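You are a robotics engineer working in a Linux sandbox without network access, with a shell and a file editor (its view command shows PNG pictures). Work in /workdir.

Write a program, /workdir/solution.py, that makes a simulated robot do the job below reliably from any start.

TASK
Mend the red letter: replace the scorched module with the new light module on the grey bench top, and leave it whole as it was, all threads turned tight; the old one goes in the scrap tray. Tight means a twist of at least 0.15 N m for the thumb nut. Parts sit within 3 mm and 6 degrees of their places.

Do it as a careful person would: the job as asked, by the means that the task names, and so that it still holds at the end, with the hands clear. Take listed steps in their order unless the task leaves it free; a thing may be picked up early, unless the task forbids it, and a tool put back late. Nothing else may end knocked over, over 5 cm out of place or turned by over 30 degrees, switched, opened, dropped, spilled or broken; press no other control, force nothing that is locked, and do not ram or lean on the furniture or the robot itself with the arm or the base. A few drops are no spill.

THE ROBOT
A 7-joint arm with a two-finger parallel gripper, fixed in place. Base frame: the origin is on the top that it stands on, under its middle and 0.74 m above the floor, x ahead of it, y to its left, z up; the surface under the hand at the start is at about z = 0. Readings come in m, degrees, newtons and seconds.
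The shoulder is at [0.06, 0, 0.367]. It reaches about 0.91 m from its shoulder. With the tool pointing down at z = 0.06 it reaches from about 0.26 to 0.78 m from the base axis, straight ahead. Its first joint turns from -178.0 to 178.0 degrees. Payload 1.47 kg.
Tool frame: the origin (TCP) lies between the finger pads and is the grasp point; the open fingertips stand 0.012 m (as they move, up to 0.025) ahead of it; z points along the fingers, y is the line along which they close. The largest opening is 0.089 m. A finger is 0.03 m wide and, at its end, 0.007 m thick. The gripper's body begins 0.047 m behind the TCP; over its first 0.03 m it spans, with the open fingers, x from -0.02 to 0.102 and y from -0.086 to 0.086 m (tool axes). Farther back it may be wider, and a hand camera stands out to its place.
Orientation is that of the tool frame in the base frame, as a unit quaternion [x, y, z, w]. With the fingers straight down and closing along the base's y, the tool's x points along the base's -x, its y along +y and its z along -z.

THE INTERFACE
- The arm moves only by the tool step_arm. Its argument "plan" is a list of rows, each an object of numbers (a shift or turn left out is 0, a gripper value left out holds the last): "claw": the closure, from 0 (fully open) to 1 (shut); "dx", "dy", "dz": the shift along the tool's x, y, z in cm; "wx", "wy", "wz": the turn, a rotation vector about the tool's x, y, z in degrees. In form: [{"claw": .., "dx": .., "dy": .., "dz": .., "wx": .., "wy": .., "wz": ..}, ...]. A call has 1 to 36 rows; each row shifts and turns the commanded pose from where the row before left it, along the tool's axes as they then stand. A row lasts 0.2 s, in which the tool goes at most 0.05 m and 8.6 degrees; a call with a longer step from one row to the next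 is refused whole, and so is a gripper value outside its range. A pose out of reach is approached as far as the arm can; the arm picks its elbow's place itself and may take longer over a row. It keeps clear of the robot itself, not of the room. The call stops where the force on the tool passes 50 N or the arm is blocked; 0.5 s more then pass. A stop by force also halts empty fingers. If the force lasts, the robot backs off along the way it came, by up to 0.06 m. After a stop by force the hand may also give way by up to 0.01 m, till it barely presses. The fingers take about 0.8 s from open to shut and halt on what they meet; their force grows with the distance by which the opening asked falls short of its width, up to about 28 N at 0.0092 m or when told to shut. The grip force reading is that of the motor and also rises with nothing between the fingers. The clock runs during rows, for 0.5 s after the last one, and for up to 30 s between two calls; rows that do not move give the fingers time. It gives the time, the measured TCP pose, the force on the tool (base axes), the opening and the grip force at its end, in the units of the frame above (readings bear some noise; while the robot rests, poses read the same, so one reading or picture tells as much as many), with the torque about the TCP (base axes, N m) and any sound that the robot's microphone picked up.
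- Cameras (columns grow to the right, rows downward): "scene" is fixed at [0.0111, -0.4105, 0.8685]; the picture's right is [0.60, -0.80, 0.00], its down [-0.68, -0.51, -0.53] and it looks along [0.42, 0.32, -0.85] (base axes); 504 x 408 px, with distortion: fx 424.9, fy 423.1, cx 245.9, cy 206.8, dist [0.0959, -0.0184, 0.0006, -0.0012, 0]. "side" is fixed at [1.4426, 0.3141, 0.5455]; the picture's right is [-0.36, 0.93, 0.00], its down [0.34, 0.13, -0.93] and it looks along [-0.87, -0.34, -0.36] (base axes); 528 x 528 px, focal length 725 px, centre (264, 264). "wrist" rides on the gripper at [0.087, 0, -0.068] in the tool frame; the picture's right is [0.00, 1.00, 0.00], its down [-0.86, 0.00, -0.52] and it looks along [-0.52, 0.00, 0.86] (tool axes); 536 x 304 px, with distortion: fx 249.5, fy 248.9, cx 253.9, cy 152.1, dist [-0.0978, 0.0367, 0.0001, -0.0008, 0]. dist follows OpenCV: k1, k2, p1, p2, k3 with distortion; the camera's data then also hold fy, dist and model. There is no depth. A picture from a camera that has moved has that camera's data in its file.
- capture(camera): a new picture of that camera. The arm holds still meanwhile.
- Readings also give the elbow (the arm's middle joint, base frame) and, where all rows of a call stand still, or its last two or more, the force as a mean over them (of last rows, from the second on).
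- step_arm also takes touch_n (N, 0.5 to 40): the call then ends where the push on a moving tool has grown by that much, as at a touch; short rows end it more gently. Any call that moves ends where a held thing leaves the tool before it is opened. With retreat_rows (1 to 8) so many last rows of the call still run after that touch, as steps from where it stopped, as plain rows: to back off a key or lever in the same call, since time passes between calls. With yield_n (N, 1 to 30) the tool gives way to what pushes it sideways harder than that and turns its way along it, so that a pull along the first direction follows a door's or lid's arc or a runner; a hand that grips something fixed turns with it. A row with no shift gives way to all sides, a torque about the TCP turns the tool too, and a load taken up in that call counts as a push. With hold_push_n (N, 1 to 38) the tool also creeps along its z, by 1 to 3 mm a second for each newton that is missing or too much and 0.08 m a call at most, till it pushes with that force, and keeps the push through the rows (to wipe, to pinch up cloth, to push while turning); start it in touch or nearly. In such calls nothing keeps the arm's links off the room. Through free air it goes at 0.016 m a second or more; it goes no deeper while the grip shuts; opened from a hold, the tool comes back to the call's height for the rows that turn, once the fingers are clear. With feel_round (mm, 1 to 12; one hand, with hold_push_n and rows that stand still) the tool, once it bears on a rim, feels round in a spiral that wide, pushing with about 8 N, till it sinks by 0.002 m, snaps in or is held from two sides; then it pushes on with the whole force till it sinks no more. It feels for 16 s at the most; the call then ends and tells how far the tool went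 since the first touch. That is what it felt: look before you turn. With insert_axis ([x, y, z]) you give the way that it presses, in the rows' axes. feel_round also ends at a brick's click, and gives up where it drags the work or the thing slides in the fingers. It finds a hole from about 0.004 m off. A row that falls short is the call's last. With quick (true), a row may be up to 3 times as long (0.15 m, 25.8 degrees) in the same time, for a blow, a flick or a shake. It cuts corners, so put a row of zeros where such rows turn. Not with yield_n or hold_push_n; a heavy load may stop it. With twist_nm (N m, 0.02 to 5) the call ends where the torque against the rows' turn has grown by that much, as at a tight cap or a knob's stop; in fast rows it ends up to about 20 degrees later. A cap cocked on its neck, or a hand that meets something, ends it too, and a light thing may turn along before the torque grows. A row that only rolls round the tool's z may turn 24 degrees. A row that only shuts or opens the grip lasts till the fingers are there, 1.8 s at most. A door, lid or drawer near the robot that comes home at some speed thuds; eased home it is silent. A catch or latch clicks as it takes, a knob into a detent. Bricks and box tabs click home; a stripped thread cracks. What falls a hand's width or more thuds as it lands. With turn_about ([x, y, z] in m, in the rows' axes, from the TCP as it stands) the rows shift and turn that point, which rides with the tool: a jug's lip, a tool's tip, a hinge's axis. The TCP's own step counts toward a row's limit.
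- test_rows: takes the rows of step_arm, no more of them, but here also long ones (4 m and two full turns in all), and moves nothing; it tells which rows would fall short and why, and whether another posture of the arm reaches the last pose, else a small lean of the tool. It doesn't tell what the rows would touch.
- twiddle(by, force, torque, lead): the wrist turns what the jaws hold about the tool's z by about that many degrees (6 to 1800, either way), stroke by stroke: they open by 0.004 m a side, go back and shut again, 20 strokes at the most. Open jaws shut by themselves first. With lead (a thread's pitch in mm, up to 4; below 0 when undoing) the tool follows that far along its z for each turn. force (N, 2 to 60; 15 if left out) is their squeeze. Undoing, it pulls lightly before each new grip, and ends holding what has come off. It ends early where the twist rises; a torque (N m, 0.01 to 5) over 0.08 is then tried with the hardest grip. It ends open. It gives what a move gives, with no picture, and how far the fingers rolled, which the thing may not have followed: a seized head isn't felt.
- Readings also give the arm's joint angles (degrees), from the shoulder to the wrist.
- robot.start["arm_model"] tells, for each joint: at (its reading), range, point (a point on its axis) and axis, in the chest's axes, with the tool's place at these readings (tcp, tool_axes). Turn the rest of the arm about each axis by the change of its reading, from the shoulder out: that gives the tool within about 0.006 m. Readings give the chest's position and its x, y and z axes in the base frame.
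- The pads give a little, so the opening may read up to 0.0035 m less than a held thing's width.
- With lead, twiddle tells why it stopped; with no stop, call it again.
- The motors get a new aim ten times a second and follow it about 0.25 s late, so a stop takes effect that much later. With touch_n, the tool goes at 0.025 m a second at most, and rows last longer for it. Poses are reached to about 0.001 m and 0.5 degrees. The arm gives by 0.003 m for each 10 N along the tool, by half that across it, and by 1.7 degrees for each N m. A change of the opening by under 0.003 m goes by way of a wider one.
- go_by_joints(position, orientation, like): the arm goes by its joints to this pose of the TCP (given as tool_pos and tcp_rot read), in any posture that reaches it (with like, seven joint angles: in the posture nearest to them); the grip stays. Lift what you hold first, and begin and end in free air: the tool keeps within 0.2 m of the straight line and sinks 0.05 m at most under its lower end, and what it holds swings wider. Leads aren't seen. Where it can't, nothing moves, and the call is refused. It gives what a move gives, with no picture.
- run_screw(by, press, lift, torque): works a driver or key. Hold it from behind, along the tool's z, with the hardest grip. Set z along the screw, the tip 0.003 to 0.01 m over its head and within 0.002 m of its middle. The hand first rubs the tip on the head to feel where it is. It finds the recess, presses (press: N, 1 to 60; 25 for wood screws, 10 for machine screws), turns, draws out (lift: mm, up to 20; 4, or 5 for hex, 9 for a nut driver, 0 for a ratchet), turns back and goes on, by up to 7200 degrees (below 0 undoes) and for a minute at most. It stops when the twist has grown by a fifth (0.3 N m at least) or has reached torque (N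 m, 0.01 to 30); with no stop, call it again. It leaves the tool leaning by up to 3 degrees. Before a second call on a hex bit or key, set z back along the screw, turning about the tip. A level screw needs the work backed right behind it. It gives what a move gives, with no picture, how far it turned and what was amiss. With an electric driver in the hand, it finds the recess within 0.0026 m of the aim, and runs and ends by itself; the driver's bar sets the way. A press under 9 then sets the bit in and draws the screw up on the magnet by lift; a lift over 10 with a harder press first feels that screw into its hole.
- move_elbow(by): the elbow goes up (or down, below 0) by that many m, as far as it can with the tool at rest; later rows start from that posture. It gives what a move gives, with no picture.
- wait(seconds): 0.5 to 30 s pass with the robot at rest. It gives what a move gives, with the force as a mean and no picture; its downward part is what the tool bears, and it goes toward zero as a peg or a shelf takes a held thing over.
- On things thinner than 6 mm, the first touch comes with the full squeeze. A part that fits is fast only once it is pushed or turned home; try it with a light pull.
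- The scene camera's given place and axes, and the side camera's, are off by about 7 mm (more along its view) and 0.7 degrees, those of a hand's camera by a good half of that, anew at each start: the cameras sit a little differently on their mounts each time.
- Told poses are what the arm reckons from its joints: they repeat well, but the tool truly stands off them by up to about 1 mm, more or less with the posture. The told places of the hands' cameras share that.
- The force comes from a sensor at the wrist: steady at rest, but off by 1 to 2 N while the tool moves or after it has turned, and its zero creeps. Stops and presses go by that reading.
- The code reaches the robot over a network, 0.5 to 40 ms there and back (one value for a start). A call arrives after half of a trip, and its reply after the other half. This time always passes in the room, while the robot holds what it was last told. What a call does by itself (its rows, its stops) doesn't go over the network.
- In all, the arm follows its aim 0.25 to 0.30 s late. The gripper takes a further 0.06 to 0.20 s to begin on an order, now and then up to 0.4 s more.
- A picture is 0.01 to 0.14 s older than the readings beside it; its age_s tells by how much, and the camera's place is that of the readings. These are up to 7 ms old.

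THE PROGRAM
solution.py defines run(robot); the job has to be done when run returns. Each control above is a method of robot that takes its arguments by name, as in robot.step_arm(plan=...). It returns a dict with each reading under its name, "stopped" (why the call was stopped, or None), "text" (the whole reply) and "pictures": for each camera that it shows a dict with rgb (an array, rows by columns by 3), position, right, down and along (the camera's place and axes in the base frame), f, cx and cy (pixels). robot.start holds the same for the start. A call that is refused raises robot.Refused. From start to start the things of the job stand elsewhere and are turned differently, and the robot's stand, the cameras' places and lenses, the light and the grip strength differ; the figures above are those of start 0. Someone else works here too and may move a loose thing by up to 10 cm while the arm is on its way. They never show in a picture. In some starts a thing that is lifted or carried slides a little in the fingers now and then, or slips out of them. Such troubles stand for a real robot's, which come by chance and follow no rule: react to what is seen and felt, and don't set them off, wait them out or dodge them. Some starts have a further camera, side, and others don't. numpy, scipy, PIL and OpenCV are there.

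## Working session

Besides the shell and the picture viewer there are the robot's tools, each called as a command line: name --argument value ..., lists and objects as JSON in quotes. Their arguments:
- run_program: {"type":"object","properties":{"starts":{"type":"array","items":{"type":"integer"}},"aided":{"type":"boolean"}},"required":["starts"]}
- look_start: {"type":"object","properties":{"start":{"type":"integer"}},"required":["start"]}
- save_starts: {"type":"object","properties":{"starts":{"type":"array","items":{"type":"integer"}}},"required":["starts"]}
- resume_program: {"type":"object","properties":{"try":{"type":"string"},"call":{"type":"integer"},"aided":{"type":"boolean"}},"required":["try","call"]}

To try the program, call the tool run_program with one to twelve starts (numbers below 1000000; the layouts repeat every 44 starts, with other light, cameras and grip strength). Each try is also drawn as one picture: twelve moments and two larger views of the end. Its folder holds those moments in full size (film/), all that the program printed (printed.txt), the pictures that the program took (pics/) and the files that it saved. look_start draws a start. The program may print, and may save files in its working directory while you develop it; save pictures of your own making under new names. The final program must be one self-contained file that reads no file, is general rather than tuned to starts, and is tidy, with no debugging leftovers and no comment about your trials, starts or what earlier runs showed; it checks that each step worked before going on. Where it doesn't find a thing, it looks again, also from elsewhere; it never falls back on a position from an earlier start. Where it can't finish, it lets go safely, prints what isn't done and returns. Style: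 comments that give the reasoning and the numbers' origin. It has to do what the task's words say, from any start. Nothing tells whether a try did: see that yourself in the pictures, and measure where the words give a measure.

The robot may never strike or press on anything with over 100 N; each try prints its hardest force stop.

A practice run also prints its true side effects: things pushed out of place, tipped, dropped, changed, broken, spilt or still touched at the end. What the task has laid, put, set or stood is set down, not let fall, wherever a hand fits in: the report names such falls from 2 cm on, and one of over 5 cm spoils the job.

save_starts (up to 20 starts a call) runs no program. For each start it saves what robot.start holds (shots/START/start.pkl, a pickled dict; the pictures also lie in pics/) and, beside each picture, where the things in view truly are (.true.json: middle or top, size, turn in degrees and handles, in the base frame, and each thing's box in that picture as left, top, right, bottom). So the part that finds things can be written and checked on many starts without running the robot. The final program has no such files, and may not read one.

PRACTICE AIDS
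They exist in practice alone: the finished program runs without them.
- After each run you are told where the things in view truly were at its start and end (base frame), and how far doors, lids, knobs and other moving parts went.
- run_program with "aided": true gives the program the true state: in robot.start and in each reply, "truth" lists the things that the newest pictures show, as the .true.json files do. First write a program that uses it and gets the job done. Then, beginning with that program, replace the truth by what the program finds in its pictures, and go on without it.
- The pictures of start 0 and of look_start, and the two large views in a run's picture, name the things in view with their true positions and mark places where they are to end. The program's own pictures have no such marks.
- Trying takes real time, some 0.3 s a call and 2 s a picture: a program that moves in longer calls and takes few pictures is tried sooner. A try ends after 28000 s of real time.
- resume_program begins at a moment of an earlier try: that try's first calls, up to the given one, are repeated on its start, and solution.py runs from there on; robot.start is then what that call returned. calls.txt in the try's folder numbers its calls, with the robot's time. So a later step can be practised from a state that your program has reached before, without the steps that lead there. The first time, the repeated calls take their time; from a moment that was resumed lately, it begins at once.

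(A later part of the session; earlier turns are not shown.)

```bash
cd /workdir; cat src/h_hand.py src/e_room.py
```

```text
# ---------------------------------------------------------------- grips

# The tool's pose in a part's frame, the width held, the cost of choosing it, and the roll to be made there.
Grip = namedtuple("Grip", "pose width cost sweep", defaults=(0, 0))
# The fingers come down this much wider than what they are to hold.
LEEWAY = 0.014
# The look before a grip is taken from this far back, where the fingers don't hide the thing.
HOVER = 0.04
# Leans about the closing line. Leaning further towards the camera (below 0), the camera meets the bench.
LEANS = (-28, -16, 0, 16, 28, 40, 50)
# Between flat fingers a thing can slide along the tool's x and z, and turn about its y. For a small thing,
# one picture can't tell these apart, so what is seen is put down to the slide that its weight makes.
IN_FINGERS, DOWN_FINGERS = (0.01, 0.0005, 0.005, 0.5, 10, 0.5), (1e-6, 0.0005, 0.005, 1e-4, 1e-4, 0.5)


def upright_grip(x, y, tips, yaw, width, cost=0.0, sweep=0):
    """A grip from above, with the fingertips that high over the part's underside."""
    return Grip(down(x, y, tips + tip_reach(width), yaw), width, cost, sweep)


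def ell_grips(tips, width, cost=0):
    """Across the stem, beside the centre of mass; best with the camera over the foot, where it sees corners."""
    return [upright_grip(-0.048, -0.023 + along, tips, yaw, width, cost + more + 100 * along)
            for yaw, more in ((270, 0), (90, 3)) for along in (0, 0.03, 0.06)]


def strokes(sweeps):
    """The rolls at which a stroke on a nut may begin, with its length and the cost of a short one."""
    return [(roll, sweep, 360 / sweep - 2) for sweep in sweeps for roll in range(0, 360, 30 if sweep > 60 else 15)]


# The cradles' brackets stand 4 mm high under the fingertips. The plate is so thin that it is held
# safely only with the tips well past it, which they can't be when it lies flat on the bench.
NUT_TIPS = 0.003
GRIPS = {THUMB_NUT: [upright_grip(0, 0, NUT_TIPS, yaw, NUT_WIDTH) for yaw in range(0, 360, 30)],
         RED_SHELL: ell_grips(0.012, SHELL_WIDTH),
         REFLECTOR: ell_grips(-0.008, PLATE_WIDTH) + ell_grips(-0.0003, PLATE_WIDTH, 8),
         SCORCHED_MODULE: [upright_grip(0, 0, 0.0053, yaw, MODULE_WIDTH) for yaw in (0, 180)],
         LIGHT_MODULE: [upright_grip(0, 0, 0.0048, yaw, MODULE_WIDTH) for yaw in (0, 180)]}


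def leaning_grips(thing, to_right):
    """Grips for a small thing that lies tipped over, or where the hand can't get straight above it.

    If it is to be righted, those cost least from which another lean brings it nearest to upright.
    """
    pose, grips = thing.pose, []
    corners, middle = apply(pose, thing.part.corners), apply(pose, thing.part.middle)
    # The fingers lie flat on it at quarter turns from its most level axis.
    axis = pose[:3, 2] if abs(pose[2, 2]) < 0.5 else pose[:3, 0]
    for yaw in range(0, 360, 15):
        for lean in LEANS[:-1]:
            # The tips pass its middle by 3.5 mm. Leaning, they hold it as near to their lower corner,
            # 0.015 off their axis, as keeps that corner off the ground.
            ground = (np.ptp(corners[:, 2]) / 2 - 0.0035 * np.cos(np.radians(lean))) / np.sin(np.radians(lean or 1))
            aside = np.sign(lean) * np.clip(0.015 - abs(ground), 0, 0.009)
            tool = (down(*middle, np.degrees(np.arctan2(axis[1], axis[0])) + yaw) @ turn(y=lean)
                    @ shift(aside, 0, 0.0035 - tip_reach(MODULE_WIDTH)))
            left = min(tilt_of(down(0, 0, 0, 0) @ turn(y=other) @ inv(tool) @ pose) for other in LEANS)
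            # Between top and underside a module is held by the tip of its lens.
            on_lens = abs(tool[:3, 1] @ pose[:3, 2])
            cost = abs(lean) / 40 + (yaw % 90 > 0) + 2 * on_lens + to_right * max(left - 15, 0) / 10
            grips.append(Grip(inv(pose) @ tool, np.ptp(corners @ tool[:3, 1]) + on_lens * LENS_RADIUS, cost))
    return grips


def hand_probes(gap):
    """Balls that must stay clear of the things: fine ones over the fingertips, coarse ones for the rest."""
    x, y, z = np.meshgrid(np.linspace(-0.015, 0.015, 7), np.outer((-1, 1), gap / 2 + np.array([0, 0.004, 0.008])),
                          tip_reach(gap) - np.array([0, 0.008, 0.016, 0.03]))
    return np.vstack([np.column_stack([x.ravel(), y.ravel(), z.ravel(), 0 * z.ravel()]), hand_balls(gap)[6:]])


def visit(end, back, sweep):
    """The tool's poses when it comes from back to end, rolls by sweep and leaves again."""
    # The posture creeps over many strokes, so there must be room for a tenth more.
    rolled = [end @ turn(z=part * sweep) for part in (0.55, 1.1)] if sweep else []
    return [back, end, *rolled, drawn_back([end, *rolled][-1], TRAVEL_HEIGHT)]


# ---------------------------------------------------------------- picking and placing

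class Hand:
    """Picks things up and sets them down. The seat of a held thing is its pose in the tool's frame."""

    def __init__(self, arm, eyes, scene):
        self.arm, self.eyes, self.scene = arm, eyes, scene
        self.thing = None
        # The lines along which the fingers have shut in vain since they last held something.
        self.misses = []

    @property
    def empty(self):
        """Nothing is narrower than a module is high, and the pads yield by up to 3.5 mm."""
        return self.thing is None or self.arm.gap < MODULE_HEIGHT - 0.004

    def clearance(self, tool, thing, gap):
        """How far the hand is there from all but that thing."""
        probes = hand_probes(gap)
        return (self.scene.distance(apply(tool, probes[:, :3]), thing) - probes[:, 3]).min()

    def with_room(self, thing, grips):
        """Those grips whose fingers meet nothing else while they shut. Tight ones and failed ones cost more."""
        for grip in grips:
            # The tips may just graze what the thing lies on, but nothing beside it.
            tool = raised(thing.pose @ grip.pose, 0.002)
            clear = min(self.clearance(tool, thing, grip.width + part * LEEWAY) for part in (0, 0.5, 1))
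            if clear > 0.0008:
                failures = sum(abs(tool[:3, 1] @ miss) > 0.95 for miss in self.misses)
                yield grip._replace(cost=grip.cost + crowding(clear, 0.002) + failures)

    def grasp(self, thing, grips, limit=TOO_TIGHT):
        """Shut the fingers on the thing with the best of the grips. Gives that grip, or None if it missed."""
        grips = list(self.with_room(thing, grips))
        if not grips:
            raise OutOfReach(f"the fingers have no room beside the {thing.part.name}")
        self.arm.open_to(min(grip.width for grip in grips) + LEEWAY)
        ends = [thing.pose @ grip.pose for grip in grips]
        grip = grips[self.arm.go([(visit(end, end @ shift(z=-HOVER), grip.sweep), grip.cost)
                                  for end, grip in zip(ends, grips)], limit)]
        self.arm.open_to(grip.width + LEEWAY)
        # It may have been moved while the arm was on its way.
        if not thing.upright or self.eyes.still_there(self.arm.look(), thing):
            end = thing.pose @ grip.pose
            self.arm.move_exactly(end @ shift(z=0.005 - HOVER))
            if not self.arm.feel(end, 4, 0.004) or norm(change(self.arm.pose, end)[0]) < 0.0025:
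                # A module gripped askew may turn between the fingers until it lies flat on them.
                if self.shut_on(MODULE_HEIGHT if thing.part.small else grip.width, grip.width):
                    self.misses = []
                    return grip
                self.arm.open_to(grip.width + LEEWAY)
            self.misses.append(end[:3, 1])
            self.arm.move(end @ shift(z=-HOVER))
        self.eyes.find_again(thing)
        return None

    def shut_on(self, least, most):
        """Shut the fingers; tells whether they hold something of such a width, given that the pads yield.

        The tips go forward as they shut, so they aren't shut fully over a thing that they have missed.
        """
        for gap in (least - 0.007, 0):
            self.arm.run_rows([opening(gap)])
            if not least - 0.004 < self.arm.gap < most + 0.004:
                return False
        return True

    def take_over(self, thing):
        self.thing = thing
        thing.hand_to(self.arm)
        if not thing.part.small:
            middles = lifted(np.vstack([np.array(CRADLES)[:, :2], STUDS]), thing.part.height / 2)
            self.arm.load = np.column_stack([apply(thing.seat, middles), [SHELL_WIDTH / 2] * len(middles)])

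    def pick(self, thing, grips, limit=TOO_TIGHT):
        """Grasp the thing and lift it; tells whether that worked."""
        grip = self.grasp(thing, grips, limit)
        if grip is None:
            return False
        way_back = -HOVER * (thing.pose @ grip.pose)[:3, 2]
        # See how it lies in the shut fingers, while it still rests at its known height.
        if thing.upright:
            pose, share = fit([self.arm.look()], thing.part.shape, thing.pose, LEVEL, 4 if thing.part.small else 8)
            if share > AGREES:
                thing.pose = pose
        self.take_over(thing)
        # Slowly, since shell and plate ride up their studs.
        self.arm.move(changed(self.arm.pose, way_back), step=0.005)
        return True

    def check_hold(self):
        """See that the thing is still held, and how it lies now. Gives the picture."""
        thing = self.thing
        if self.empty:
            raise Lost(f"the {thing.part.name} slipped out of the fingers")
        view, tool = self.arm.look(), self.arm.pose
        slack = DOWN_FINGERS if thing.part.small else IN_FINGERS

        def slid(x, z, tip):
            guess = tool @ shift(x, 0, z + 0.02) @ turn(y=tip) @ shift(z=-0.02) @ thing.seat
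            return fit([view], thing.part.shape, guess, slack, 8 if tip else 4, axes=tool[:3, :3])

        pose, share = best(slid(0, z, 0) for z in (0, 0.003, 0.006, 0.009))
        for z in np.arange(0, SAG, 0.005):
            if share < 0.85 and not thing.part.small:
                pose, share = best([(pose, share), *(slid(x, z, tip) for x in (-0.005, 0, 0.005)
                                                     for tip in (-12, -6, -2, 2, 6, 12))])
        # A small part's slide is measured no better than 1.2 mm.
        if share > AGREES and (not thing.part.small or change(thing.pose, pose)[0] @ tool[:3, 2] > 0.0012):
            thing.pose = pose
        return view

    def tool_for(self, pose):
        """The tool's pose that brings the held thing to this one."""
        return pose @ inv(self.thing.seat)

    def height_over(self, pose):
        """How high the gripped spot of the held thing still is over where it belongs."""
        return self.arm.pose[2, 3] - self.tool_for(pose)[2, 3]

    def bring(self, base, places, above):
        """Carry the held thing that far above the best of the places on the base.

        Gives that place, or None if the base has been moved meanwhile.
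        """
        ends = [self.tool_for(Thing(None, base, place.seat).pose) for place in places]
        place = places[self.arm.go([(visit(end, raised(end, above), place.sweep), place.cost)
                                    for end, place in zip(ends, places)])]
        view = self.check_hold()
        return place if base is None or self.eyes.still_there(view, base) else None

    def set_down(self, base, places):
        """Set the held thing down by touch, on another place if something is in the way; tells whether it was."""
        while places:
            place = self.bring(base, places, HOVER)
            if place is None:
                break
            pose = Thing(None, base, place.seat).pose
            # Where the fingertips reach under the thing, they land first.
            sooner = max(0, -self.clearance(self.tool_for(pose), self.thing, self.arm.gap))
            end = raised(self.tool_for(pose), sooner)
            self.arm.move(raised(end, 0.03))
            if not self.arm.feel(raised(end, 0.005), 3, 0.004):
                self.arm.feel(raised(self.arm.pose, -0.012), 2, 0.001)
            if self.height_over(pose) < sooner + 0.008:
                self.release(base, pose)
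                return True
            self.arm.move(raised(end, HOVER))
            places = [other for other in places if apart(other.seat, place.seat) > self.thing.part.radius]
        return False

    def insert(self, seat, mouth, home):
        """Lower the held thing into a seat on the letter whose mouth is that high over it; tells whether it is in.

        The play is no wider than the arm's steps. So where the thing lands on a rim it is rubbed
        round, and failing that lifted and tried a little to the side. Under the height home it is in.
        """
        def height():
            return self.height_over(letter.pose @ seat)

        def over_mouth():
            return raised(self.tool_for(letter.pose @ seat), clear)

        letter, clear = self.scene.letter, mouth + 0.003
        self.arm.move(at_least(over_mouth(), self.arm.pose[2, 3]))
        if self.arm.feel(over_mouth(), 4, 0.004) and height() > clear + 0.004:
            return False
        for offset in [(0, 0), (0, 0), *circle(0, 0, 0.002, 5)]:
            self.arm.move_exactly(shift(*offset) @ over_mouth())
            stalled = np.inf
            while height() < stalled - 0.001:
                self.arm.feel(raised(self.arm.pose, -height() - 0.002), 2, 0.001 if mouth < 0.01 else 0.002)
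                stalled = height()
                if stalled < home:
                    return True
                self.arm.rub()
            # It may be in all the same, if it has slid down the fingers.
            self.check_hold()
            if height() < home:
                return True
            self.arm.move(raised(self.arm.pose, clear - height()), step=0.005)
            self.eyes.confirm(self.check_hold(), letter)
        return False

    def open_up(self):
        """The held thing is on its own from here."""
        if self.thing is not None:
            self.thing.hand_to(None)
        self.thing, self.arm.load = None, np.zeros((0, 4))
        self.arm.open_to(self.arm.gap + LEEWAY)

    def release(self, base, pose):
        """Let go of the thing at that pose on the base, back off, and see that it lies there."""
        thing = self.thing
        self.open_up()
        thing.base, thing.pose = base, pose
        self.arm.move(self.arm.pose @ shift(z=-HOVER), step=0.015)
        view = self.arm.look()
        if base is not None:
            self.eyes.confirm(view, base)
        if not (thing.upright and self.eyes.confirm(view, thing)):
            self.eyes.find_loose(thing)
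            thing.hand_to(base)

    def let_go(self):
        """Lower whatever is still held until it rests on something, leave it there, and draw back."""
        if not self.empty:
            with suppress(Lost, OutOfReach):
                self.arm.feel(at_height(self.arm.pose, 0.02), 3, 0.004)
        self.open_up()
        self.arm.move(drawn_back(self.arm.pose, TRAVEL_HEIGHT + 0.02), step=0.015)


# ---------------------------------------------------------------- the bench

def plain_patches(view):
    """Number the patches of a picture that are grey and have no edge in them; the rest is 0."""
    logs = np.log(cv2.GaussianBlur(view.rgb, (0, 0), 1.0) + 10)
    slopes = [cv2.Sobel(logs.mean(-1), -1, *order) / 8 for order in ((1, 0), (0, 1))]
    # Shadows change by under 2 % a pixel, the edge of the leaflet's paper by 5 % or more.
    plain = (np.hypot(*slopes) < 0.022) & (np.ptp(logs, axis=-1) < 0.35)
    plain = cv2.morphologyEx(np.uint8(plain), cv2.MORPH_OPEN, disc(3))
    return cv2.connectedComponents(plain, connectivity=4)[1]


def disc(radius):
    return cv2.getStructuringElement(cv2.MORPH_ELLIPSE, (2 * int(radius) + 1,) * 2)


class Walls:
    """The corner in which the bench stands. Its walls are too plain to be told from the bench's top in
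    a picture; they run 0.38 behind the letter's middle and 0.6 to its right, and leave the stand room."""

    def __init__(self, letter):
        self.into_corner = inv(at_height(letter, 0))
        self.corner = np.maximum((0.6, 0.38), apply(self.into_corner, SHOULDER)[:2] + 0.24)

    def distance(self, points):
        return (self.corner - apply(self.into_corner, points)[..., :2]).min(-1)


class Bench:
    """A map round the letter: where the bench is bare, and where tall things may stand."""

    HALF, CELL = 0.7, 0.005
    # The one tall thing is the leaflet, which leans away along the letter's stem at this slope.
    TALL, SLOPE = 0.27, np.radians(62)

    def __init__(self, views, letter, walls):
        self.letter, self.points = letter, level_grid(letter[:3, 3], self.HALF, self.CELL, 0)
        beside = PLAQUE.distance(letter, self.points)
        bare = np.zeros(beside.shape, bool)
        for view in views:
            # The bench is that plain patch which borders on the plaque.
            seen = view.shows(self.points, [(SHELL, raised(letter, PLAQUE_TOP)), (PLAQUE, letter)])
            columns, rows = np.int32(view.project(self.points[seen]) + 0.5).T
            patches = plain_patches(view)[rows, columns]
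            border = patches[(beside[seen] > 0.01) & (beside[seen] < 0.025)]
            bare[seen] |= np.isin(patches, [k for k in np.unique(border) if k and np.mean(border == k) > 0.12])
        under_stand = STAND.distance(shift(z=-STAND_LOW), self.points)
        self.elbow_room = self.depth(bare & (under_stand > 0) & (walls.distance(self.points) > 0))
        # The letter and the stand are known; gaps no wider than the tray hide only low things.
        low = np.uint8(bare | (beside < 0.015) | (under_stand < 0.06))
        low = cv2.morphologyEx(low, cv2.MORPH_CLOSE, disc(0.07 / self.CELL)) > 0
        self.inside_tall = self.depth(~low) - self.depth(low)

    def depth(self, region):
        return cv2.distanceTransform(np.uint8(region), cv2.DIST_L2, 5) * self.CELL

    def at(self, chart, points):
        cells = np.int32((points[..., :2] - self.points[0, 0, :2]) / self.CELL + 0.5).clip(0, len(chart) - 1)
        return chart[cells[..., 1], cells[..., 0]]

    def distance(self, points):
        """About how far points are from the tall things."""
        z, stem = points[..., 2], self.letter[:3, 1]
        lean = np.maximum(z, 0) / np.tan(self.SLOPE)
        feet = points - np.clip((points - self.letter[:3, 3]) @ stem, -lean, lean)[..., None] * stem
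        return np.maximum(-self.at(self.inside_tall, feet) * np.sin(self.SLOPE), z - self.TALL)
```

```bash
cd /workdir; cat src/g_eyes.py; cat dev/vis.py dev/q6.py; ls runs/028_start292 | head -30
```

```text
# ---------------------------------------------------------------- what is known

class Thing:
    """A part, with its seat: its pose on what carries it (another thing, the arm, or None for the bench)."""

    def __init__(self, part, base=None, seat=None):
        self.part, self.base, self.seat = part, base, seat
        # Whether a search found it just where a single look had missed it, as happens in poor light.
        self.faint = False

    @property
    def pose(self):
        return self.seat if self.base is None else self.base.pose @ self.seat

    @pose.setter
    def pose(self, pose):
        self.seat = pose if self.base is None else inv(self.base.pose) @ pose

    def hand_to(self, base):
        self.base, self.pose = base, self.pose

    @property
    def upright(self):
        return tilt_of(self.pose) < 2


class Scene:
    """The things of the job, as they were last seen or left."""

    def __init__(self):
        self.letter, self.tray, self.new_module = Thing(LETTER), Thing(SCRAP_TRAY), Thing(LIGHT_MODULE)
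        self.modules = [Thing(LIGHT_MODULE, self.letter, flat(x, y, BOARD_TOP, yaw)) for x, y, yaw in CRADLES]
        self.plate = Thing(REFLECTOR, self.letter, shift(z=PLATE_SEAT))
        self.shell = Thing(RED_SHELL, self.letter, shift(z=PLAQUE_TOP))
        self.nuts = [Thing(THUMB_NUT, self.letter, shift(*stud, SHELL_TOP)) for stud in STUDS]
        self.bench = self.walls = None

    def room(self, points):
        """How far points are from walls and tall things; until the bench is mapped, one may stand anywhere."""
        tall = points[..., 2] - Bench.TALL if self.bench is None else self.bench.distance(points)
        return tall if self.walls is None else np.minimum(tall, self.walls.distance(points))

    def solids(self, but):
        """The (shape, pose) of all other things whose places are known."""
        things = [self.letter, self.tray, self.new_module, *self.modules, self.plate, self.shell, *self.nuts]
        return [(thing.part.shape, thing.pose) for thing in things if thing is not but and thing.seat is not None]

    def distance(self, points, but):
        """How far points are from the bench and from all other things."""
        return distance_from(self.solids(but), points)

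    def bears(self, thing, pose):
        """Whether a small thing at that pose would rest on something, neither floating nor sunk in."""
        middle, *rest = self.distance(apply(pose, [thing.part.middle, (0, 0, 0), *thing.part.corners]), thing)
        # A nut may have a stud in its middle, and an overturned module rests on its lens.
        return middle > -STUD_RADIUS and -0.005 < min(rest) < LENS_RADIUS + 0.002

    def settled(self, thing, pose):
        """A measured pose, made exact if it is within the measuring error of standing level on something."""
        if tilt_of(pose) > (8 if thing.part.small else 1.5):
            return pose
        pose = flat(*pose[:3, 3], yaw_of(pose))
        below = self.distance(apply(raised(pose, 0.003), lifted(thing.part.shape.points[:, :2], 0)), thing).min()
        return raised(pose, 0.003 - below) if 0 < below < 0.006 else pose

    def free_places(self, thing, outline, yaws, margin):
        """Places within easy reach where the outline lies that far from all else on the bench.

        Those near the letter and away from the walls come first.
        """
        outline, letter = lifted(outline[::3, :2], 0), self.letter.pose[:3, 3]
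        middles = level_grid(letter, 0.44, 0.02, 0).reshape(-1, 3)
        costs = 3 * norm(middles - letter) + crowding(self.walls.distance(middles), 0.3)
        found = []
        for yaw in yaws:
            turned = turn(z=yaw_of(thing.pose) + yaw)
            free = self.bench.at(self.bench.elbow_room, middles[:, None] + apply(turned, outline)).min(1) > margin
            found += [(cost + abs(yaw) / 400, shift(*middle) @ turned)
                      for middle, cost in zip(middles[free], costs[free]) if 0.32 < bearing(middle)[0] < 0.64]
        places = []
        for cost, pose in sorted(found, key=lambda entry: entry[0]):
            if (len(places) < 16 and all(apart(pose, other.seat) > 0.05 for other in places)
                    and all(shape.distance(other, apply(pose, outline)).min() > margin
                            for shape, other in self.solids(thing))):
                places.append(Place(pose, cost))
        return places


# A seat for a held thing, the cost of choosing it, and the roll that the hand is to make there.
Place = namedtuple("Place", "seat cost sweep", defaults=(0, 0))


# ---------------------------------------------------------------- looking

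SURVEY_HEIGHT = 0.34
# A true match has 0.8 or more of its edge points on edges, a chance one about 0.4.
AGREES = 0.6
# Someone else may move a thing by 0.1.
MOVED_AT_MOST = 0.14


class Eyes:
    """Finds the things and keeps the scene up to date."""

    def __init__(self, arm, scene):
        self.arm, self.scene = arm, scene
        self.fixed = [camera for camera in arm.robot.start["pictures"] if camera != "wrist"]
        self.overview = []

    def look_down(self, point, z, roll=None, aside=0.0):
        """A wrist picture from over a point, or as near as the arm has room.

        The roll counts from the camera facing away from the arm's axis; without one, any will do.
        """
        radius, direction = bearing(point)
        yaws = yaw_of(self.arm.pose) + np.arange(0, 360, 45) if roll is None else [direction + roll]
        frame = flat(*SHOULDER[:2], z, direction)
        self.arm.go([([down(*apply(frame, (np.clip(radius, 0.24, 0.62) + out, aside, 0)), yaw)], 10 * abs(out))
                     for yaw in yaws for out in (0, 0.05, -0.07)])
        return self.arm.look()

    def look_round(self, point, z, out):
        """Wrist pictures of a point from four sides, with the tool that far out from it."""
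        views = []
        for yaw in bearing(point)[1] + np.array([-135, -45, 45, 135]) * np.sign(self.arm.joints[6] + 1e-3):
            try:
                self.arm.go([([down(*point[:2], z + up, yaw + more) @ shift(x=share * out)],
                              abs(more) / 30 + 1 - share + 20 * up)
                             for more in (0, -25, 25) for share in (1, 0) for up in (0, 0.06)], TOO_TIGHT / 2)
            except OutOfReach:
                continue
            views.append(self.arm.look())
        return views

    def letter_candidates(self):
        """Places that may be the letter: from the start's pictures, then from further round the robot."""
        views = [View(picture) for picture in self.arm.robot.start["pictures"].values()]
        for direction in (0, -50, 50, -90, 90, None):
            found = [hit for view in views for hit in RED_SHELL.search(view, (0.3, 0, PLAQUE_TOP), 0.75, 2)]
            yield from (pose for score, pose in sorted(found, key=lambda hit: -hit[0]) if score > 0.42)
            if direction is not None:
                point = apply(flat(*SHOULDER[:2], 0, direction), (0.38, 0, 0))
                views = [self.look_down(point, SURVEY_HEIGHT), *map(self.arm.look, self.fixed)]

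    def survey(self):
        """Find the letter, map the bench, and learn how the wrist camera sits."""
        self.arm.move(at_least(self.arm.pose, SURVEY_HEIGHT))
        for guess in self.letter_candidates():
            for _ in range(3):
                view = self.look_down(guess[:3, 3], SURVEY_HEIGHT)
                pose, share = best(fit([view], SHELL, hit) for _, hit in RED_SHELL.search(view, guess[:3, 3], 0.35, 2))
                if share < AGREES:
                    break
                if self.calibrate_on(pose):
                    return
        raise Trouble("the red letter wasn't found")

    def take_overview(self):
        self.overview = [self.look_down(self.scene.letter.pose[:3, 3], SURVEY_HEIGHT, roll)
                         for roll in (-135, -45, 45, 135)]

    def map_bench(self):
        self.scene.bench = Bench(self.overview, self.scene.letter.pose, self.scene.walls)

    def calibrate_on(self, shell):
        """Come closer by stages, so that each stage's guess is within a few pixels."""
        letter = self.scene.letter
        letter.pose, self.scene.walls = at_height(shell, 0), Walls(shell)
        self.take_overview()
        views, before = list(self.overview), self.arm.mount
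        for z, stations in ((SURVEY_HEIGHT, ()), (0.19, ((120, 0.07), (40, -0.08), (-40, 0.08), (-120, -0.07))),
                            (0.12, ((-100, 0), (0, 0), (100, 0)))):
            views += [self.look_down(letter.pose[:3, 3], z, *station) for station in stations]
            self.arm.mount, (shell, letter.pose) = calibrate(views, [(SHELL, shell), (PLAQUE, letter.pose)],
                                                             self.arm.mount)
            if min(fit([view], SHELL, shell, FIXED, 2)[1] for view in views) < 0.4:
                # The views don't agree: the letter has been moved meanwhile.
                self.arm.mount = before
                return False
            self.map_bench()
        return True

    def confirm(self, view, thing):
        """Measure an upright thing that should be within a few mm of its known place; tells whether it is."""
        part, near, solids = thing.part, thing.pose, self.scene.solids(thing)
        pose, share = fit([view], part.shape, near, LEVEL, 8, solids)
        if share < 0.9:
            # Its edges may have been laid on neighbouring ones; another place counts if it is clearly better.
            other, more = best(fit([view], part.shape, near, LEVEL, 6, solids, nudge=nudge)
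                               for nudge in lifted(circle(0, 0, 0.003, 6), 0))
            if more > share + 0.1:
                pose, share = other, more
        if share > AGREES:
            thing.pose = pose
            return True
        # Rounded edges fade in some lights; then it is enough that its colour shows there.
        return any(apart(hit, near) < 1.5 * part.cell for _, hit in part.search_near(view, near[:3, 3]))

    def still_there(self, view, thing):
        return self.confirm(view, thing) or thing.faint

    def sight_letter(self):
        """Measure the plaque anew: it lies loose, and creeps by a few mm when it is worked on."""
        scene, letter = self.scene, self.scene.letter
        # Without its covers, the pale circuit board passes for the plate.
        part, seat = next(((thing.part, thing.seat[2, 3]) for thing in (scene.shell, scene.plate)
                           if thing.base is letter), (REFLECTOR, BOARD_TOP - PLATE_HEIGHT))
        for z, roll in ((0.17, None), (SURVEY_HEIGHT, 45), (0.17, 0), (SURVEY_HEIGHT, -45), (0.17, -60)):
            known = letter.pose
            view = self.look_down(known[:3, 3], z, roll)
            hits = [fit([view], part.shape, hit)[0] for _, hit in part.search(view, raised(known, seat)[:3, 3], 0.3)
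                    if apart(hit, known) < MOVED_AT_MOST]
            pose, share = best(fit([view], PLAQUE, at_height(guess, 0), others=[
                (shape, guess @ inv(at_height(known, guess[2, 3])) @ place) for shape, place in scene.solids(letter)])
                for guess in [known, *hits])
            if share > AGREES:
                letter.pose = pose
                if z < SURVEY_HEIGHT and apart(pose, known) < 0.02:
                    return view
        raise Trouble("the letter is no longer found")

    def bench_views(self):
        """Ever more pictures of the bench: those at hand, new ones, and then from other places."""
        yield self.overview
        self.take_overview()
        yield self.overview + [self.arm.look(camera) for camera in self.fixed]
        for point in self.places_round(self.scene.letter.pose[:3, 3], 0.25):
            yield self.look_round(point, 0.25, 0)

    def places_round(self, middle, radius):
        bench = self.scene.bench
        return [point for point in lifted(circle(*middle[:2], radius, 6), 0) if bench.at(bench.inside_tall, point) < 0]

    def find_on_bench(self, thing):
        """Find a thing that stands upright somewhere on the bench."""
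        part, letter, bench = thing.part, self.scene.letter.pose, self.scene.bench
        for views in self.bench_views():
            hits = [hit for view in views for hit in part.search(view, letter[:3, 3], 0.55, 6)]
            tried = []
            for _, guess in sorted(hits, key=lambda hit: -hit[0]):
                # The leaflet shows the parts too, and the letter has modules of its own.
                place = guess[:3, 3]
                if (bench.at(bench.inside_tall, place) > 0.01 or PLAQUE.distance(letter, place) < 0.005
                        or any(apart(guess, other) < 0.03 for other in tried) or len(tried) > 3):
                    continue
                tried.append(guess)
                try:
                    view = self.look_down(place, 0.15)
                except OutOfReach:
                    continue
                pose, share = best(fit([view], part.shape, hit, LEVEL, 8, self.scene.solids(thing))
                                   for _, hit in part.search_near(view, place) if apart(hit, guess) < 0.04)
                if share > AGREES:
                    thing.base, thing.seat = None, pose
                    return
        raise Trouble(f"the {part.name} wasn't found")

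    def poses_of_large(self, thing, point):
        """Fits for a large thing round a point, perhaps lying tilted on top of others."""
        views, part = self.look_round(point, 0.3, 0), thing.part
        hits = [(*hit, view) for view in views for z in (0, 0.025, 0.05)
                for hit in part.search(view, (*point[:2], z), 0.3, 2) if apart(hit[1], shift(*point)) < 0.2]
        # One view gives the outline its place in the picture; all of them then give its height and tilt.
        guesses = [fit([view], part.shape, hit, FREE, 10)[0] for _, hit, view in sorted(hits, key=lambda h: -h[0])[:12]]
        yield best(fit(views, part.shape, guess, FREE, 14) for guess in guesses)

    def poses_of_small(self, thing, point):
        """Fits for a small thing round a point, lying any way up: one for each likely place that has its colour."""
        views, solids, bench = self.look_round(point, 0.2, 0.03), self.scene.solids(thing), self.scene.bench
        colours, fallen = SIGNS[thing.part]
        for measure in colours if len(views) > 1 else ():
            places = [place for place in blobs(views, measure, point, 0.16, solids)
                      if bench.at(bench.inside_tall, place) < 0.01]
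            ranked = sorted(((fallen(views, place, solids)[1], *place) for place in places[:8]), reverse=True)
            for place in [np.array(place) for share, *place in ranked[:2] if share > AGREES / 2]:
                pose, share = fallen(views + self.look_round(place, TRAVEL_HEIGHT, 0.05), place, solids)
                if self.scene.bears(thing, pose):
                    yield pose, share

    def find_loose(self, thing):
        """Find a thing that has fallen or been moved: first round its last place, then further off."""
        if thing.part.small:
            # The close looks go between the fingers; no other thing is held while a small one is sought.
            self.arm.rise()
            self.arm.open_to(FULL_GAP)
        last = thing.pose[:3, 3]
        for point in [last, *self.places_round(last, 0.18)]:
            for pose, share in (self.poses_of_small if thing.part.small else self.poses_of_large)(thing, point):
                if share > AGREES:
                    thing.base, thing.seat = None, self.scene.settled(thing, pose)
                    return
        raise Trouble(f"the {thing.part.name} is no longer found")

    def find_again(self, thing):
        """Find a thing that isn't where it was known; the letter may have been moved with it."""
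        letter, known = self.scene.letter, thing.pose
        if letter in (thing, thing.base):
            self.sight_letter()
        if thing is self.scene.tray:
            self.find_on_bench(thing)
        elif thing is not letter and apart(thing.pose, known) < 0.003:
            self.find_loose(thing)
        thing.faint = apart(thing.pose, known) < 0.003


import pickle,glob,json,sys,time
PIXEL_ORIGIN=0.5
for f in sorted(glob.glob('/workdir/src/[a-y]_*.py')): exec(compile(open(f).read(),f,'exec'))
np.set_printoptions(precision=2,suppress=True,linewidth=170)
def load(f,mount=np.eye(4)):
    d=pickle.load(open(f,'rb')); T=shift(*d['tool_p']); T[:3,:3]=d['tool_R']
    v=View(d,mount,T,d['gap']); v.truth=d.get('truth'); v.name=f.split('/')[-1][:-4]; v.d=d; return v
def tp(v,name,k=0):
    t=[t for t in v.truth if t['name']==name and 'centre' in t][k]
    return flat(t['centre'][0],t['centre'][1],t['foot_top_z'][0],t['yaw'])
def ps(T): return '(%.1f %.1f %.1f yaw %.2f tilt %.2f)'%(*(T[:3,3]*1000),yaw_of(T),tilt_of(T))
def draw(v,items,sc=2,crop=None):
    im=cv2.resize(v.rgb.astype(np.uint8),None,fx=sc,fy=sc,interpolation=cv2.INTER_CUBIC); allp=[]
    for it in items:
        pts,sl,m=v.match(it[0],it[1],2,it[2] if len(it)>2 else ())
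        if not len(pts): continue
        for p,e in zip((v.project(pts)+.5)*sc-.5,m):
            cv2.circle(im,(int(round(p[0])),int(round(p[1]))),1,(0,255,0) if abs(e)<0.8 else (0,120,255),-1); allp.append(p)
    if crop and allp:
        c=np.mean(allp,0); im=cv2.getRectSubPix(im,(crop,crop),(float(int(c[0]))+.5,float(int(c[1]))+.5))
    cv2.putText(im,getattr(v,'name',''),(3,12),0,0.45,(255,255,0),1)
    return im
def mont(ims,cols,out='/workdir/dev/m.png'):
    h=max(i.shape[0] for i in ims); w=max(i.shape[1] for i in ims)
    ims=[cv2.copyMakeBorder(i,0,h-i.shape[0],0,w-i.shape[1],0) for i in ims]
    while len(ims)%cols: ims.append(ims[0]*0)
    cv2.imwrite(out,np.vstack([np.hstack(ims[k:k+cols]) for k in range(0,len(ims),cols)])[...,::-1])
# offline dry run of the whole job over layouts, with a kinematic fake robot and true places
exec(open('/workdir/dev/vis.py').read())
sys.path.insert(0,'dev'); from rect import truth
V='-v' in sys.argv
fit=lambda *a,**k:(None,0)
class Fake:
    class Refused(Exception): pass
    def __init__(s,start):
        s.start=start; s.b=Body(start); s.q=np.array([start['joint angles']]); s.T=s.b.tools(s.b.frames(s.q))[0]; s.gap=FULL_GAP; s.w=0; s.sw=0; s.rows=0; s.width=0.02
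    def reply(s,stop=None): return {'tool_pos':s.T[:3,3],'tcp_rot':Rotation.from_matrix(s.T[:3,:3]).as_quat(),'joint angles':s.q[0],'finger_gap':s.gap,'stopped':stop,'text':'','wrist_torque':[0,0,0.3]}
    def test_rows(s,plan): return {'text':''}
    def step_arm(s,plan,touch_n=None,twist_nm=None,hold_push_n=None):
        path=[]
        if touch_n and touch_n<4 and abs(plan[0]['dz'])<0.25 and plan[0]['dz']>0: plan=plan[:4]
        for r in plan:
            if 'claw' in r: s.gap=max(s.width*(r['claw']==1),(1-r['claw'])*FULL_GAP)
            T0=s.T; s.T=s.T@shift(*[r.get(k,0)/100 for k in('dx','dy','dz')])@turn(*[r.get(k,0) for k in('wx','wy','wz')]); path+=line(T0,s.T,0.05,4 if 'dx' not in r else 9)
        w=0
        for T in path:
            s.q,e=s.b.follow(s.q,T[None]); w=max(w,100*(e[0]>0.002)+s.b.strain(s.q,np.vstack([hand_balls(s.gap),s.j.arm.load]),s.room)[0])
        s.w=max(s.w,w); s.rows+=len(plan)+2; V and len(plan)>3 and ('-r' in sys.argv or 'dx' in plan[0]) and print('   ',ps(s.T),np.round(s.q[0]),'%.1f'%w)
        return s.reply('twist' if twist_nm and abs(plan[-1]['wz'])<=10 else None)
    def go_by_joints(s,position,orientation,like):
        s.q=np.array([like]); s.T=s.b.tools(s.b.frames(s.q))[0]; s.sw+=1; V and print('    J',np.round(like)); return s.reply()
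if V:
    _pr,_pj=Arm.plan_rows,Arm.plan_joints
    def pr(s,*a):
        r=_pr(s,*a); print('      rows n%d cost %.1f strain %.1f'%(len(a[0]),r.cost,r.strain)); return r
    def pj(s,*a):
        r=_pj(s,*a); print('      joints h%.2f cost %.1f strain %.1f'%(a[2][0,0],r.cost,r.strain),np.round(r.posture)); pickle.dump((s.pose,s.joints,a),open('/tmp/pj.pkl','wb')); return r
    Arm.plan_rows,Arm.plan_joints=pr,pj
import inspect,textwrap
exec(textwrap.dedent(inspect.getsource(Body.strain)).replace('def strain','def parts').replace('np.max([crowding(spare','(lambda x,_:(np.array(x)[:,0],(itself-radii).argmin(1),(room(middles)-radii).argmin(1)))([crowding(spare'))
_go=Arm.go
def go(s,options,*a):
    try: return _go(s,options,*a)
    except OutOfReach:
        if V and len(options)<5:
            hand=np.vstack([hand_balls(s.gap),s.load])
            def show(n,path):
                q=s.joints[None]; r=[]
                for T in path: q,e=s.body.follow(q,T[None]); r.append((parts(s.body,q,hand,s.room),T,q))
                p,T,q=max(r,key=lambda x:x[0][0].max()); print('        ',n,ps(T),np.round(q[0]),'spare/weak/self/room/elbow',*p)
            for poses,_ in options:
                end=drawn_back(poses[0],TRAVEL_HEIGHT)
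                for c in crossings(s.pose,end,s.joints[6]): show('cross',c+line(end,poses[0],0.02)+through(poses,0.02,15))
            show('leave',s.way_out(s.pose,0.32,0.24))
        raise
Arm.go=go
def dry(i):
    r=Fake(pickle.load(open(f'shots/{i}/start.pkl','rb'))); T=truth(i); j=r.j=Job(r); j.arm.read(r.reply()); e=j.eyes; sc=j.scene; out=[]
    P=lambda n:flat(*T[n]['centre'][:2],0,T[n]['yaw']); L=P('letter shell'); M=P('light module'); TR=P('scrap tray') if 'scrap tray' in T else L@flat(-0.25,-0.1+0.04*(i%5),0,20)
    leaf=apply(inv(L),T['leaflet']['centre']) if 'leaflet' in T else (0,0.25,0)
    class B(Bench):
        def __init__(s):
            s.letter=L; s.points=level_grid(L[:3,3],s.HALF,s.CELL,0); p=apply(inv(L),s.points); x,y=p[...,0],p[...,1]
            tall=((y>leaf[1]-0.1)&(abs(x-leaf[0])<0.23))|(y>0.38)|(x>0.6)|(y<-0.39)
            s.elbow_room=s.depth(~tall&(STAND.distance(shift(z=-STAND_LOW),s.points)>0)&(TRAY.distance(TR,s.points)>0.01)&(MODULE.distance(M,s.points)>0.01)&(PLAQUE.distance(L,s.points)>0.005))
            tall&=STAND.distance(shift(z=-STAND_LOW),s.points)>0.06
            s.inside_tall=s.depth(tall)-s.depth(~tall)
    bench=B(); W=Walls(L); r.room=lambda p:np.minimum(bench.distance(p),W.distance(p))
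    j.arm.look=lambda *a:None; e.confirm=lambda *a:True; j.hand.check_hold=lambda:None; j.hand.height_over=lambda p:0
    def mapb(): sc.bench=bench
    e.map_bench=mapb
    def survey():
        j.arm.move(at_least(j.arm.pose,SURVEY_HEIGHT)); r.w=0; e.look_down(L[:3,3],SURVEY_HEIGHT); sc.letter.pose,sc.walls=L,W; e.take_overview(); mapb()
        for z,ss in ((0.19, ((120, 0.07), (40, -0.08), (-40, 0.08), (-120, -0.07))),(0.12, ((-100, 0), (0, 0), (100, 0)))):
            for s in ss: e.look_down(L[:3,3],z,*s)
    e.survey=survey; e.sight_letter=lambda:e.look_down(L[:3,3],0.17)
    def fob(t): t.seat=TR if t is sc.tray else M; e.look_down(t.seat[:3,3],0.15)
    e.find_on_bench=fob
    def fs():
        e.sight_letter(); o=sc.modules[int(sys.argv[1])]; o.part,j.cradle=SCORCHED_MODULE,o.seat; return o
    j.find_scorched=fs; j.check_letter=e.sight_letter
    ot=j.arm.open_to
    def open_to(g):
        if g==0: r.width=r.gap-LEEWAY
        ot(g)
    def so(a,b):
        r.width=b; j.arm.run_rows([opening(0)]); return True
    j.hand.shut_on=so
    g0=j.hand.grasp; note=[]
    def grasp(t,*a):
        g=g0(t,*a); 
        if abs(g.sweep) not in (0,180) or g.cost: note.append('c%.1f'%g.cost)
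        return g
    j.hand.grasp=grasp
    for k,(n,f) in enumerate(j.steps()):
        V and print(n); t=time.time()
        try: f()
        except Trouble as x: out.append('FAIL %s: %s'%(n,x)); break
        out.append('%.0f%s%s'%(r.w,'J'*r.sw,''.join(note))); r.w=r.sw=0; note.clear()
    return out,r.rows*0.2
for i in [int(a) for a in sys.argv[2:] if a[0]!='-']:
    t=time.time(); o,s=dry(i); print('%2d'%i,' '.join('%-5s'%x for x in o),'sim %.0f cpu %.0fs'%(s,time.time()-t),flush=True)
calls.txt
film
film.png
log.txt
loose_0305.pkl
mount.pkl
pics
printed.txt
s_0003.pkl
s_0007.pkl
s_0009.pkl
s_0011.pkl
s_0015.pkl
s_0017.pkl
s_0021.pkl
s_0023.pkl
s_0025.pkl
s_0029.pkl
s_0031.pkl
s_0033.pkl
s_0035.pkl
s_0037.pkl
s_0039.pkl
s_0041.pkl
s_0043.pkl
s_0045.pkl
s_0049.pkl
s_0091.pkl
s_0097.pkl
s_0100.pkl
```

```bash
cd /workdir; cat dev/lg.sh; tail -40 runs/028_start292/log.txt | cut -c1-260; cat runs/028_start292/printed.txt | tail -5; cat dev/wrap.py
```

```text
#!/bin/bash
# lg.sh run from to : compact log
sed -e "s/{'stopped': .stopped in row \([0-9]*\): the force on the tool changed.*/STOP\1/" -e "s/{'stopped': .stopped in row \([0-9]*\): the \(torque\|twist\).*/TWIST\1/" -e 's/ q \[[^]]*\]//' -e 's/, /,/g' -e 's/^[0-9]* //' runs/$1/log.txt | grep -v "cap wrist\|^  File\|^      *[~^]" | awk -v a="$2" -v b="$3" '/^#[0-9]+/{n=substr($1,2)+0} n>=a && n<=b' | cut -c1-${4:-170}
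928 #324 go_b  t605 (-141.6 -310.6 284.8 y132.0 t16.3) F [-0.5, 0.5, -0.2] T [-0.16, -0.2, 0.02] g88.7/0 q [-106, -27, -14, 154, -22, 40, 124] 
929 #325 go_b  t606 (-161.8 -379.2 205.2 y154.3 t27.9) F [0.2, -0.3, 0.1] T [-0.07, -0.09, -0.04] g88.7/0 q [-82, -3, -45, 152, -58, 5, 133] 
930 #326 go_b  t608 (-101.0 -344.8 162.8 y-172.7 t23.1) F [-0.4, 0.0, 0.1] T [-0.06, -0.14, 0.0] g88.7/0 q [-54, 21, -80, 149, -96, -30, 144] 
931 #327 go_b  t609 (-41.7 -217.4 239.7 y-149.3 t0.4) F [-0.3, 0.2, 0.2] T [-0.06, -0.11, 0.01] g88.7/0 q [-30, 48, -113, 147, -132, -66, 153] 
932 #328 step n=9 t611 (-18.3 -167.2 165.9 y-148.7 t0.3) F [-0.19, 0.03, -0.35] T [-0.03, -0.06, 0.0] g88.7/0 q [-27, 44, -110, 163, -124, -52, 142] 
933 #329 cap wrist
933    plan_rows n12 cost 0.93 worst 0.00 opt 4 0.1s
935 #330 step n=12 t614 (30.2 -192.5 104.9 y-83.8 t0.3) F [-0.04, 0.02, -0.24] T [-0.04, -0.03, 0.0] g88.7/0 q [-32, 22, -84, 161, -125, -27, 97] 
935 #331 cap wrist
935    plan_rows n12 cost 5.93 worst 3.00 opt 3 0.1s
936    plan_joints cost 5.01 worst 0.72 opt 3 h 0.17 [ -16.   49. -123.  138. -140.  -78.  -12.] 1.0s
938 #332 step n=11 t618 (22.9 -236.7 240.0 y-83.8 t0.3) F [0.01, 0.12, 0.42] T [-0.08, 0.0, -0.02] g88.7/0 q [-7, 36, -113, 145, -140, -58, 115] 
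940 #333 go_b  t622 (1.8 -233.2 320.6 y31.0 t0.1) F [0.3, -0.1, 0.2] T [0.03, 0.04, -0.01] g88.7/0 q [-15, 48, -124, 138, -141, -77, -11] 
942 #334 step n=14 t625 (24.8 -141.6 164.9 y31.0 t0.1) F [-0.1, -0.09, -0.12] T [0.01, 0.03, -0.01] g88.7/0 q [-7, 43, -122, 170, -130, -49, -26] 
943 #335 cap wrist
946    fallen 7 [  25. -142.   13.] (24.4 -141.8 0.2 y95.9 t2.0) tilt 2 share 0.66
946    FOUND light module (24.4 -141.8 -0.0 y95.9 t0.0) tilt 0 mid [  24.36 -141.84    5.5 ]
946 >> pick light module(24.4 -141.8 -0.0 y95.9 t0.0)
946 >> grasp light module(24.4 -141.8 -0.0 y95.9 t0.0)
948 #336 step n=1 t629 (24.8 -141.6 164.8 y31.0 t0.1) F [-0.11, -0.09, 0.05] T [0.06, 0.0, -0.01] g32.5/0 q [-7, 43, -122, 170, -130, -49, -26] 
948    plan_rows n2 cost 135.84 worst 32.38 opt 0 0.1s
949    plan_joints cost 143.83 worst 39.35 opt 0 h 0.17 [ -31.   33.  -94.  177.  -98.  -33. -122.] 1.0s
950    plan_joints cost 144.61 worst 39.35 opt 0 h 0.20 [ -31.   33.  -94.  177.  -98.  -33. -122.] 1.1s
951    plan_joints cost 144.33 worst 39.35 opt 0 h 0.22 [ -31.   33.  -94.  177.  -98.  -33. -122.] 1.1s
952    plan_joints cost 144.08 worst 39.35 opt 0 h 0.25 [ -31.   33.  -94.  177.  -98.  -33. -122.] 1.2s
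953    plan_joints cost 143.90 worst 39.35 opt 0 h 0.27 [ -31.   33.  -94.  177.  -98.  -33. -122.] 1.0s
953 >> pick light module(24.4 -141.8 -0.0 y95.9 t0.0)
953 >> grasp light module(24.4 -141.8 -0.0 y95.9 t0.0)
954    plan_rows n144 cost 118.25 worst 13.17 opt 72 1.0s
956    plan_joints cost 34.43 worst 27.67 opt 143 h 0.17 [ -10.   50. -107.  128.   23.  109.  138.] 1.5s
957    plan_joints cost 84.75 worst 77.84 opt 143 h 0.20 [-18.  51. -96. 127.  28. 102. 140.] 1.4s
959    plan_joints cost 42.02 worst 33.17 opt 143 h 0.22 [-147.   13.   47.  127.   -8.   85. -174.] 1.4s
960    plan_joints cost 178.35 worst 69.18 opt 143 h 0.25 [-146.   15.   47.  120.   -9.   90. -174.] 1.3s
961    plan_joints cost 196.83 worst 89.89 opt 5 h 0.27 [-143.    5.   51.  134.   -9.   82. -182.] 1.3s
961 PRINT Stopped, because the arm has no room for the move. Not done: fit the new module; put back the reflector plate; put back the shell; screw the first thumb nut tight; screw the second thumb nut tight; check the finished letter.
961 >> give_up
961 >> let_go
968 #337 step n=1 t644 (24.8 -141.5 164.8 y31.0 t0.1) F [0.04, -0.04, 0.01] T [0.01, 0.01, 0.0] g46.5/0 q [-7, 43, -122, 170, -130, -49, -26] 
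969 #338 step n=3 t645 (24.8 -141.5 164.8 y31.0 t0.1) F [0.09, 0.0, 0.01] T [-0.03, -0.02, -0.01] g46.5/0 q [-7, 43, -122, 170, -130, -49, -26] 
969 END
Stopped, because the arm has no room for the move. Not done: fit the new module; put back the reflector plate; put back the shell; screw the first thumb nut tight; screw the second thumb nut tight; check the finished letter.

# ================= dev only
import pickle, time as _time, builtins as _b, traceback as _tb
np.set_printoptions(precision=2, suppress=True, linewidth=200)
_T0=_time.time(); _LOG=open('log.txt','w')
def log(*a): _b.print('%.0f'%(_time.time()-_T0),*a,file=_LOG,flush=True)
def ps(T): return 'None' if T is None else '(%.1f %.1f %.1f y%.1f t%.1f)'%(*(T[:3,3]*1000),yaw_of(T),min(tilt_of(T),180-tilt_of(T)))
class Spy:
    def __init__(s,r): s.r=r; s.start=r.start; s.Refused=r.Refused; s.n=0; s.truth=r.start.get('truth'); s.last=r.start
    def __getattr__(s,name):
        def call(**kw):
            try: o=getattr(s.r,name)(**kw)
            except s.Refused as e: log('REFUSED',name,str(e)[:300],np.round(kw.get('like',0)),np.round(kw.get('position',0),3)); raise
            s.n+=1
            if o.get('truth'): s.truth=o['truth']
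            if name=='capture':
                d=dict(o['pictures'][kw['camera']]); d.update(truth=o.get('truth'),tool_p=s.last['tool_pos'],tool_R=Rotation.from_quat(s.last['tcp_rot']).as_matrix(),gap=s.last['finger_gap'],cam=kw['camera'])
                pickle.dump(d,open('s_%04d.pkl'%s.n,'wb')); log('#%d cap'%s.n,kw['camera']); return o
            a={k:v for k,v in kw.items() if k not in('plan','orientation','position','like')}
            if 'plan' in kw: a['n']=len(kw['plan'])
            x={k:v for k,v in o.items() if v and k not in ('text','truth','pictures','stops so far','chest position','chest axes','elbow','joint angles','tcp_rot',"joints allow a turn about the tool's z of",'clock','tool_pos','ft_force','mean force','wrist_torque','finger_gap','finger_force') and not k.startswith('stopped in')}
            if 'tool_pos' in o and name!='test_rows':
                s.last=o; T=shift(*o['tool_pos']); T[:3,:3]=Rotation.from_quat(o['tcp_rot']).as_matrix()
                log('#%d'%s.n,name[:4],' '.join('%s=%s'%kv for kv in a.items()),'t%.0f'%o['clock'],ps(T),'F',o.get('mean force',o['ft_force']),'T',o['wrist_torque'],'g%.1f/%.0f'%(o['finger_gap']*1e3,o['finger_force']),'q',[int(round(q)) for q in o['joint angles']],str(x).replace('the commanded pose now lies on the row','')[:110] if x else '')
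            else: log('#%d'%s.n,name,a,str(x)[:400])
            return o
        return call
    def true(s,name):
        return [flat(t['centre'][0],t['centre'][1],t['foot_top_z'][0],t['yaw']) for t in s.truth if t['name']==name and 'centre' in t]
    def tr(s,*names):
        for t in s.truth or []:
            if 'centre' in t and any(n in t['name'] for n in names): log('   T',t['name'],t['centre'],t['yaw'],t['tilt'],t['foot_top_z'])
_fit=fit; _Q=0
def fit(views,shape,guess,*a,**k):
    p,q=_fit(views,shape,guess,*a,**k); _Q or log('   fit',[n for n,v in globals().items() if v is shape],ps(guess),'->',ps(p),'%.2f'%q); return p,q
def _trace(cls,name,fmt=None):
    f=getattr(cls,name)
    def g(self,*a,**k):
        if fmt is None: log('>>',name,*[x.part.name+ps(x.pose if x.seat is not None else None) if hasattr(x,'part') else x.name for x in a if hasattr(x,'part') or hasattr(x,'name')])
        t=_time.time(); r=f(self,*a,**k)
        if fmt is not None: log('  ',name,fmt(self,a,r),'%.1fs'%(_time.time()-t))
        return r
    setattr(cls,name,g)
_trace(Arm,'plan_rows',lambda s,a,r:'n%d cost %.2f worst %.2f opt %s'%(len(a[0]),*r[:3]))
_trace(Arm,'plan_joints',lambda s,a,r:'cost %.2f worst %.2f opt %d h %.2f %s'%(*r[:3],a[2][0,0],np.round(r[4])))
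_trace(Part,'search',lambda s,a,r:s.name+' '+' '.join('%.2f%s'%(x,ps(p)) for x,p in r[:3]))
_cal=calibrate
def calibrate(*a):
    m,p=_cal(*a); log('   mount',m[:3,3]*1e3,change(np.eye(4),m)[1],*map(ps,p)); pickle.dump(m,open('mount.pkl','wb')); return m,p
```

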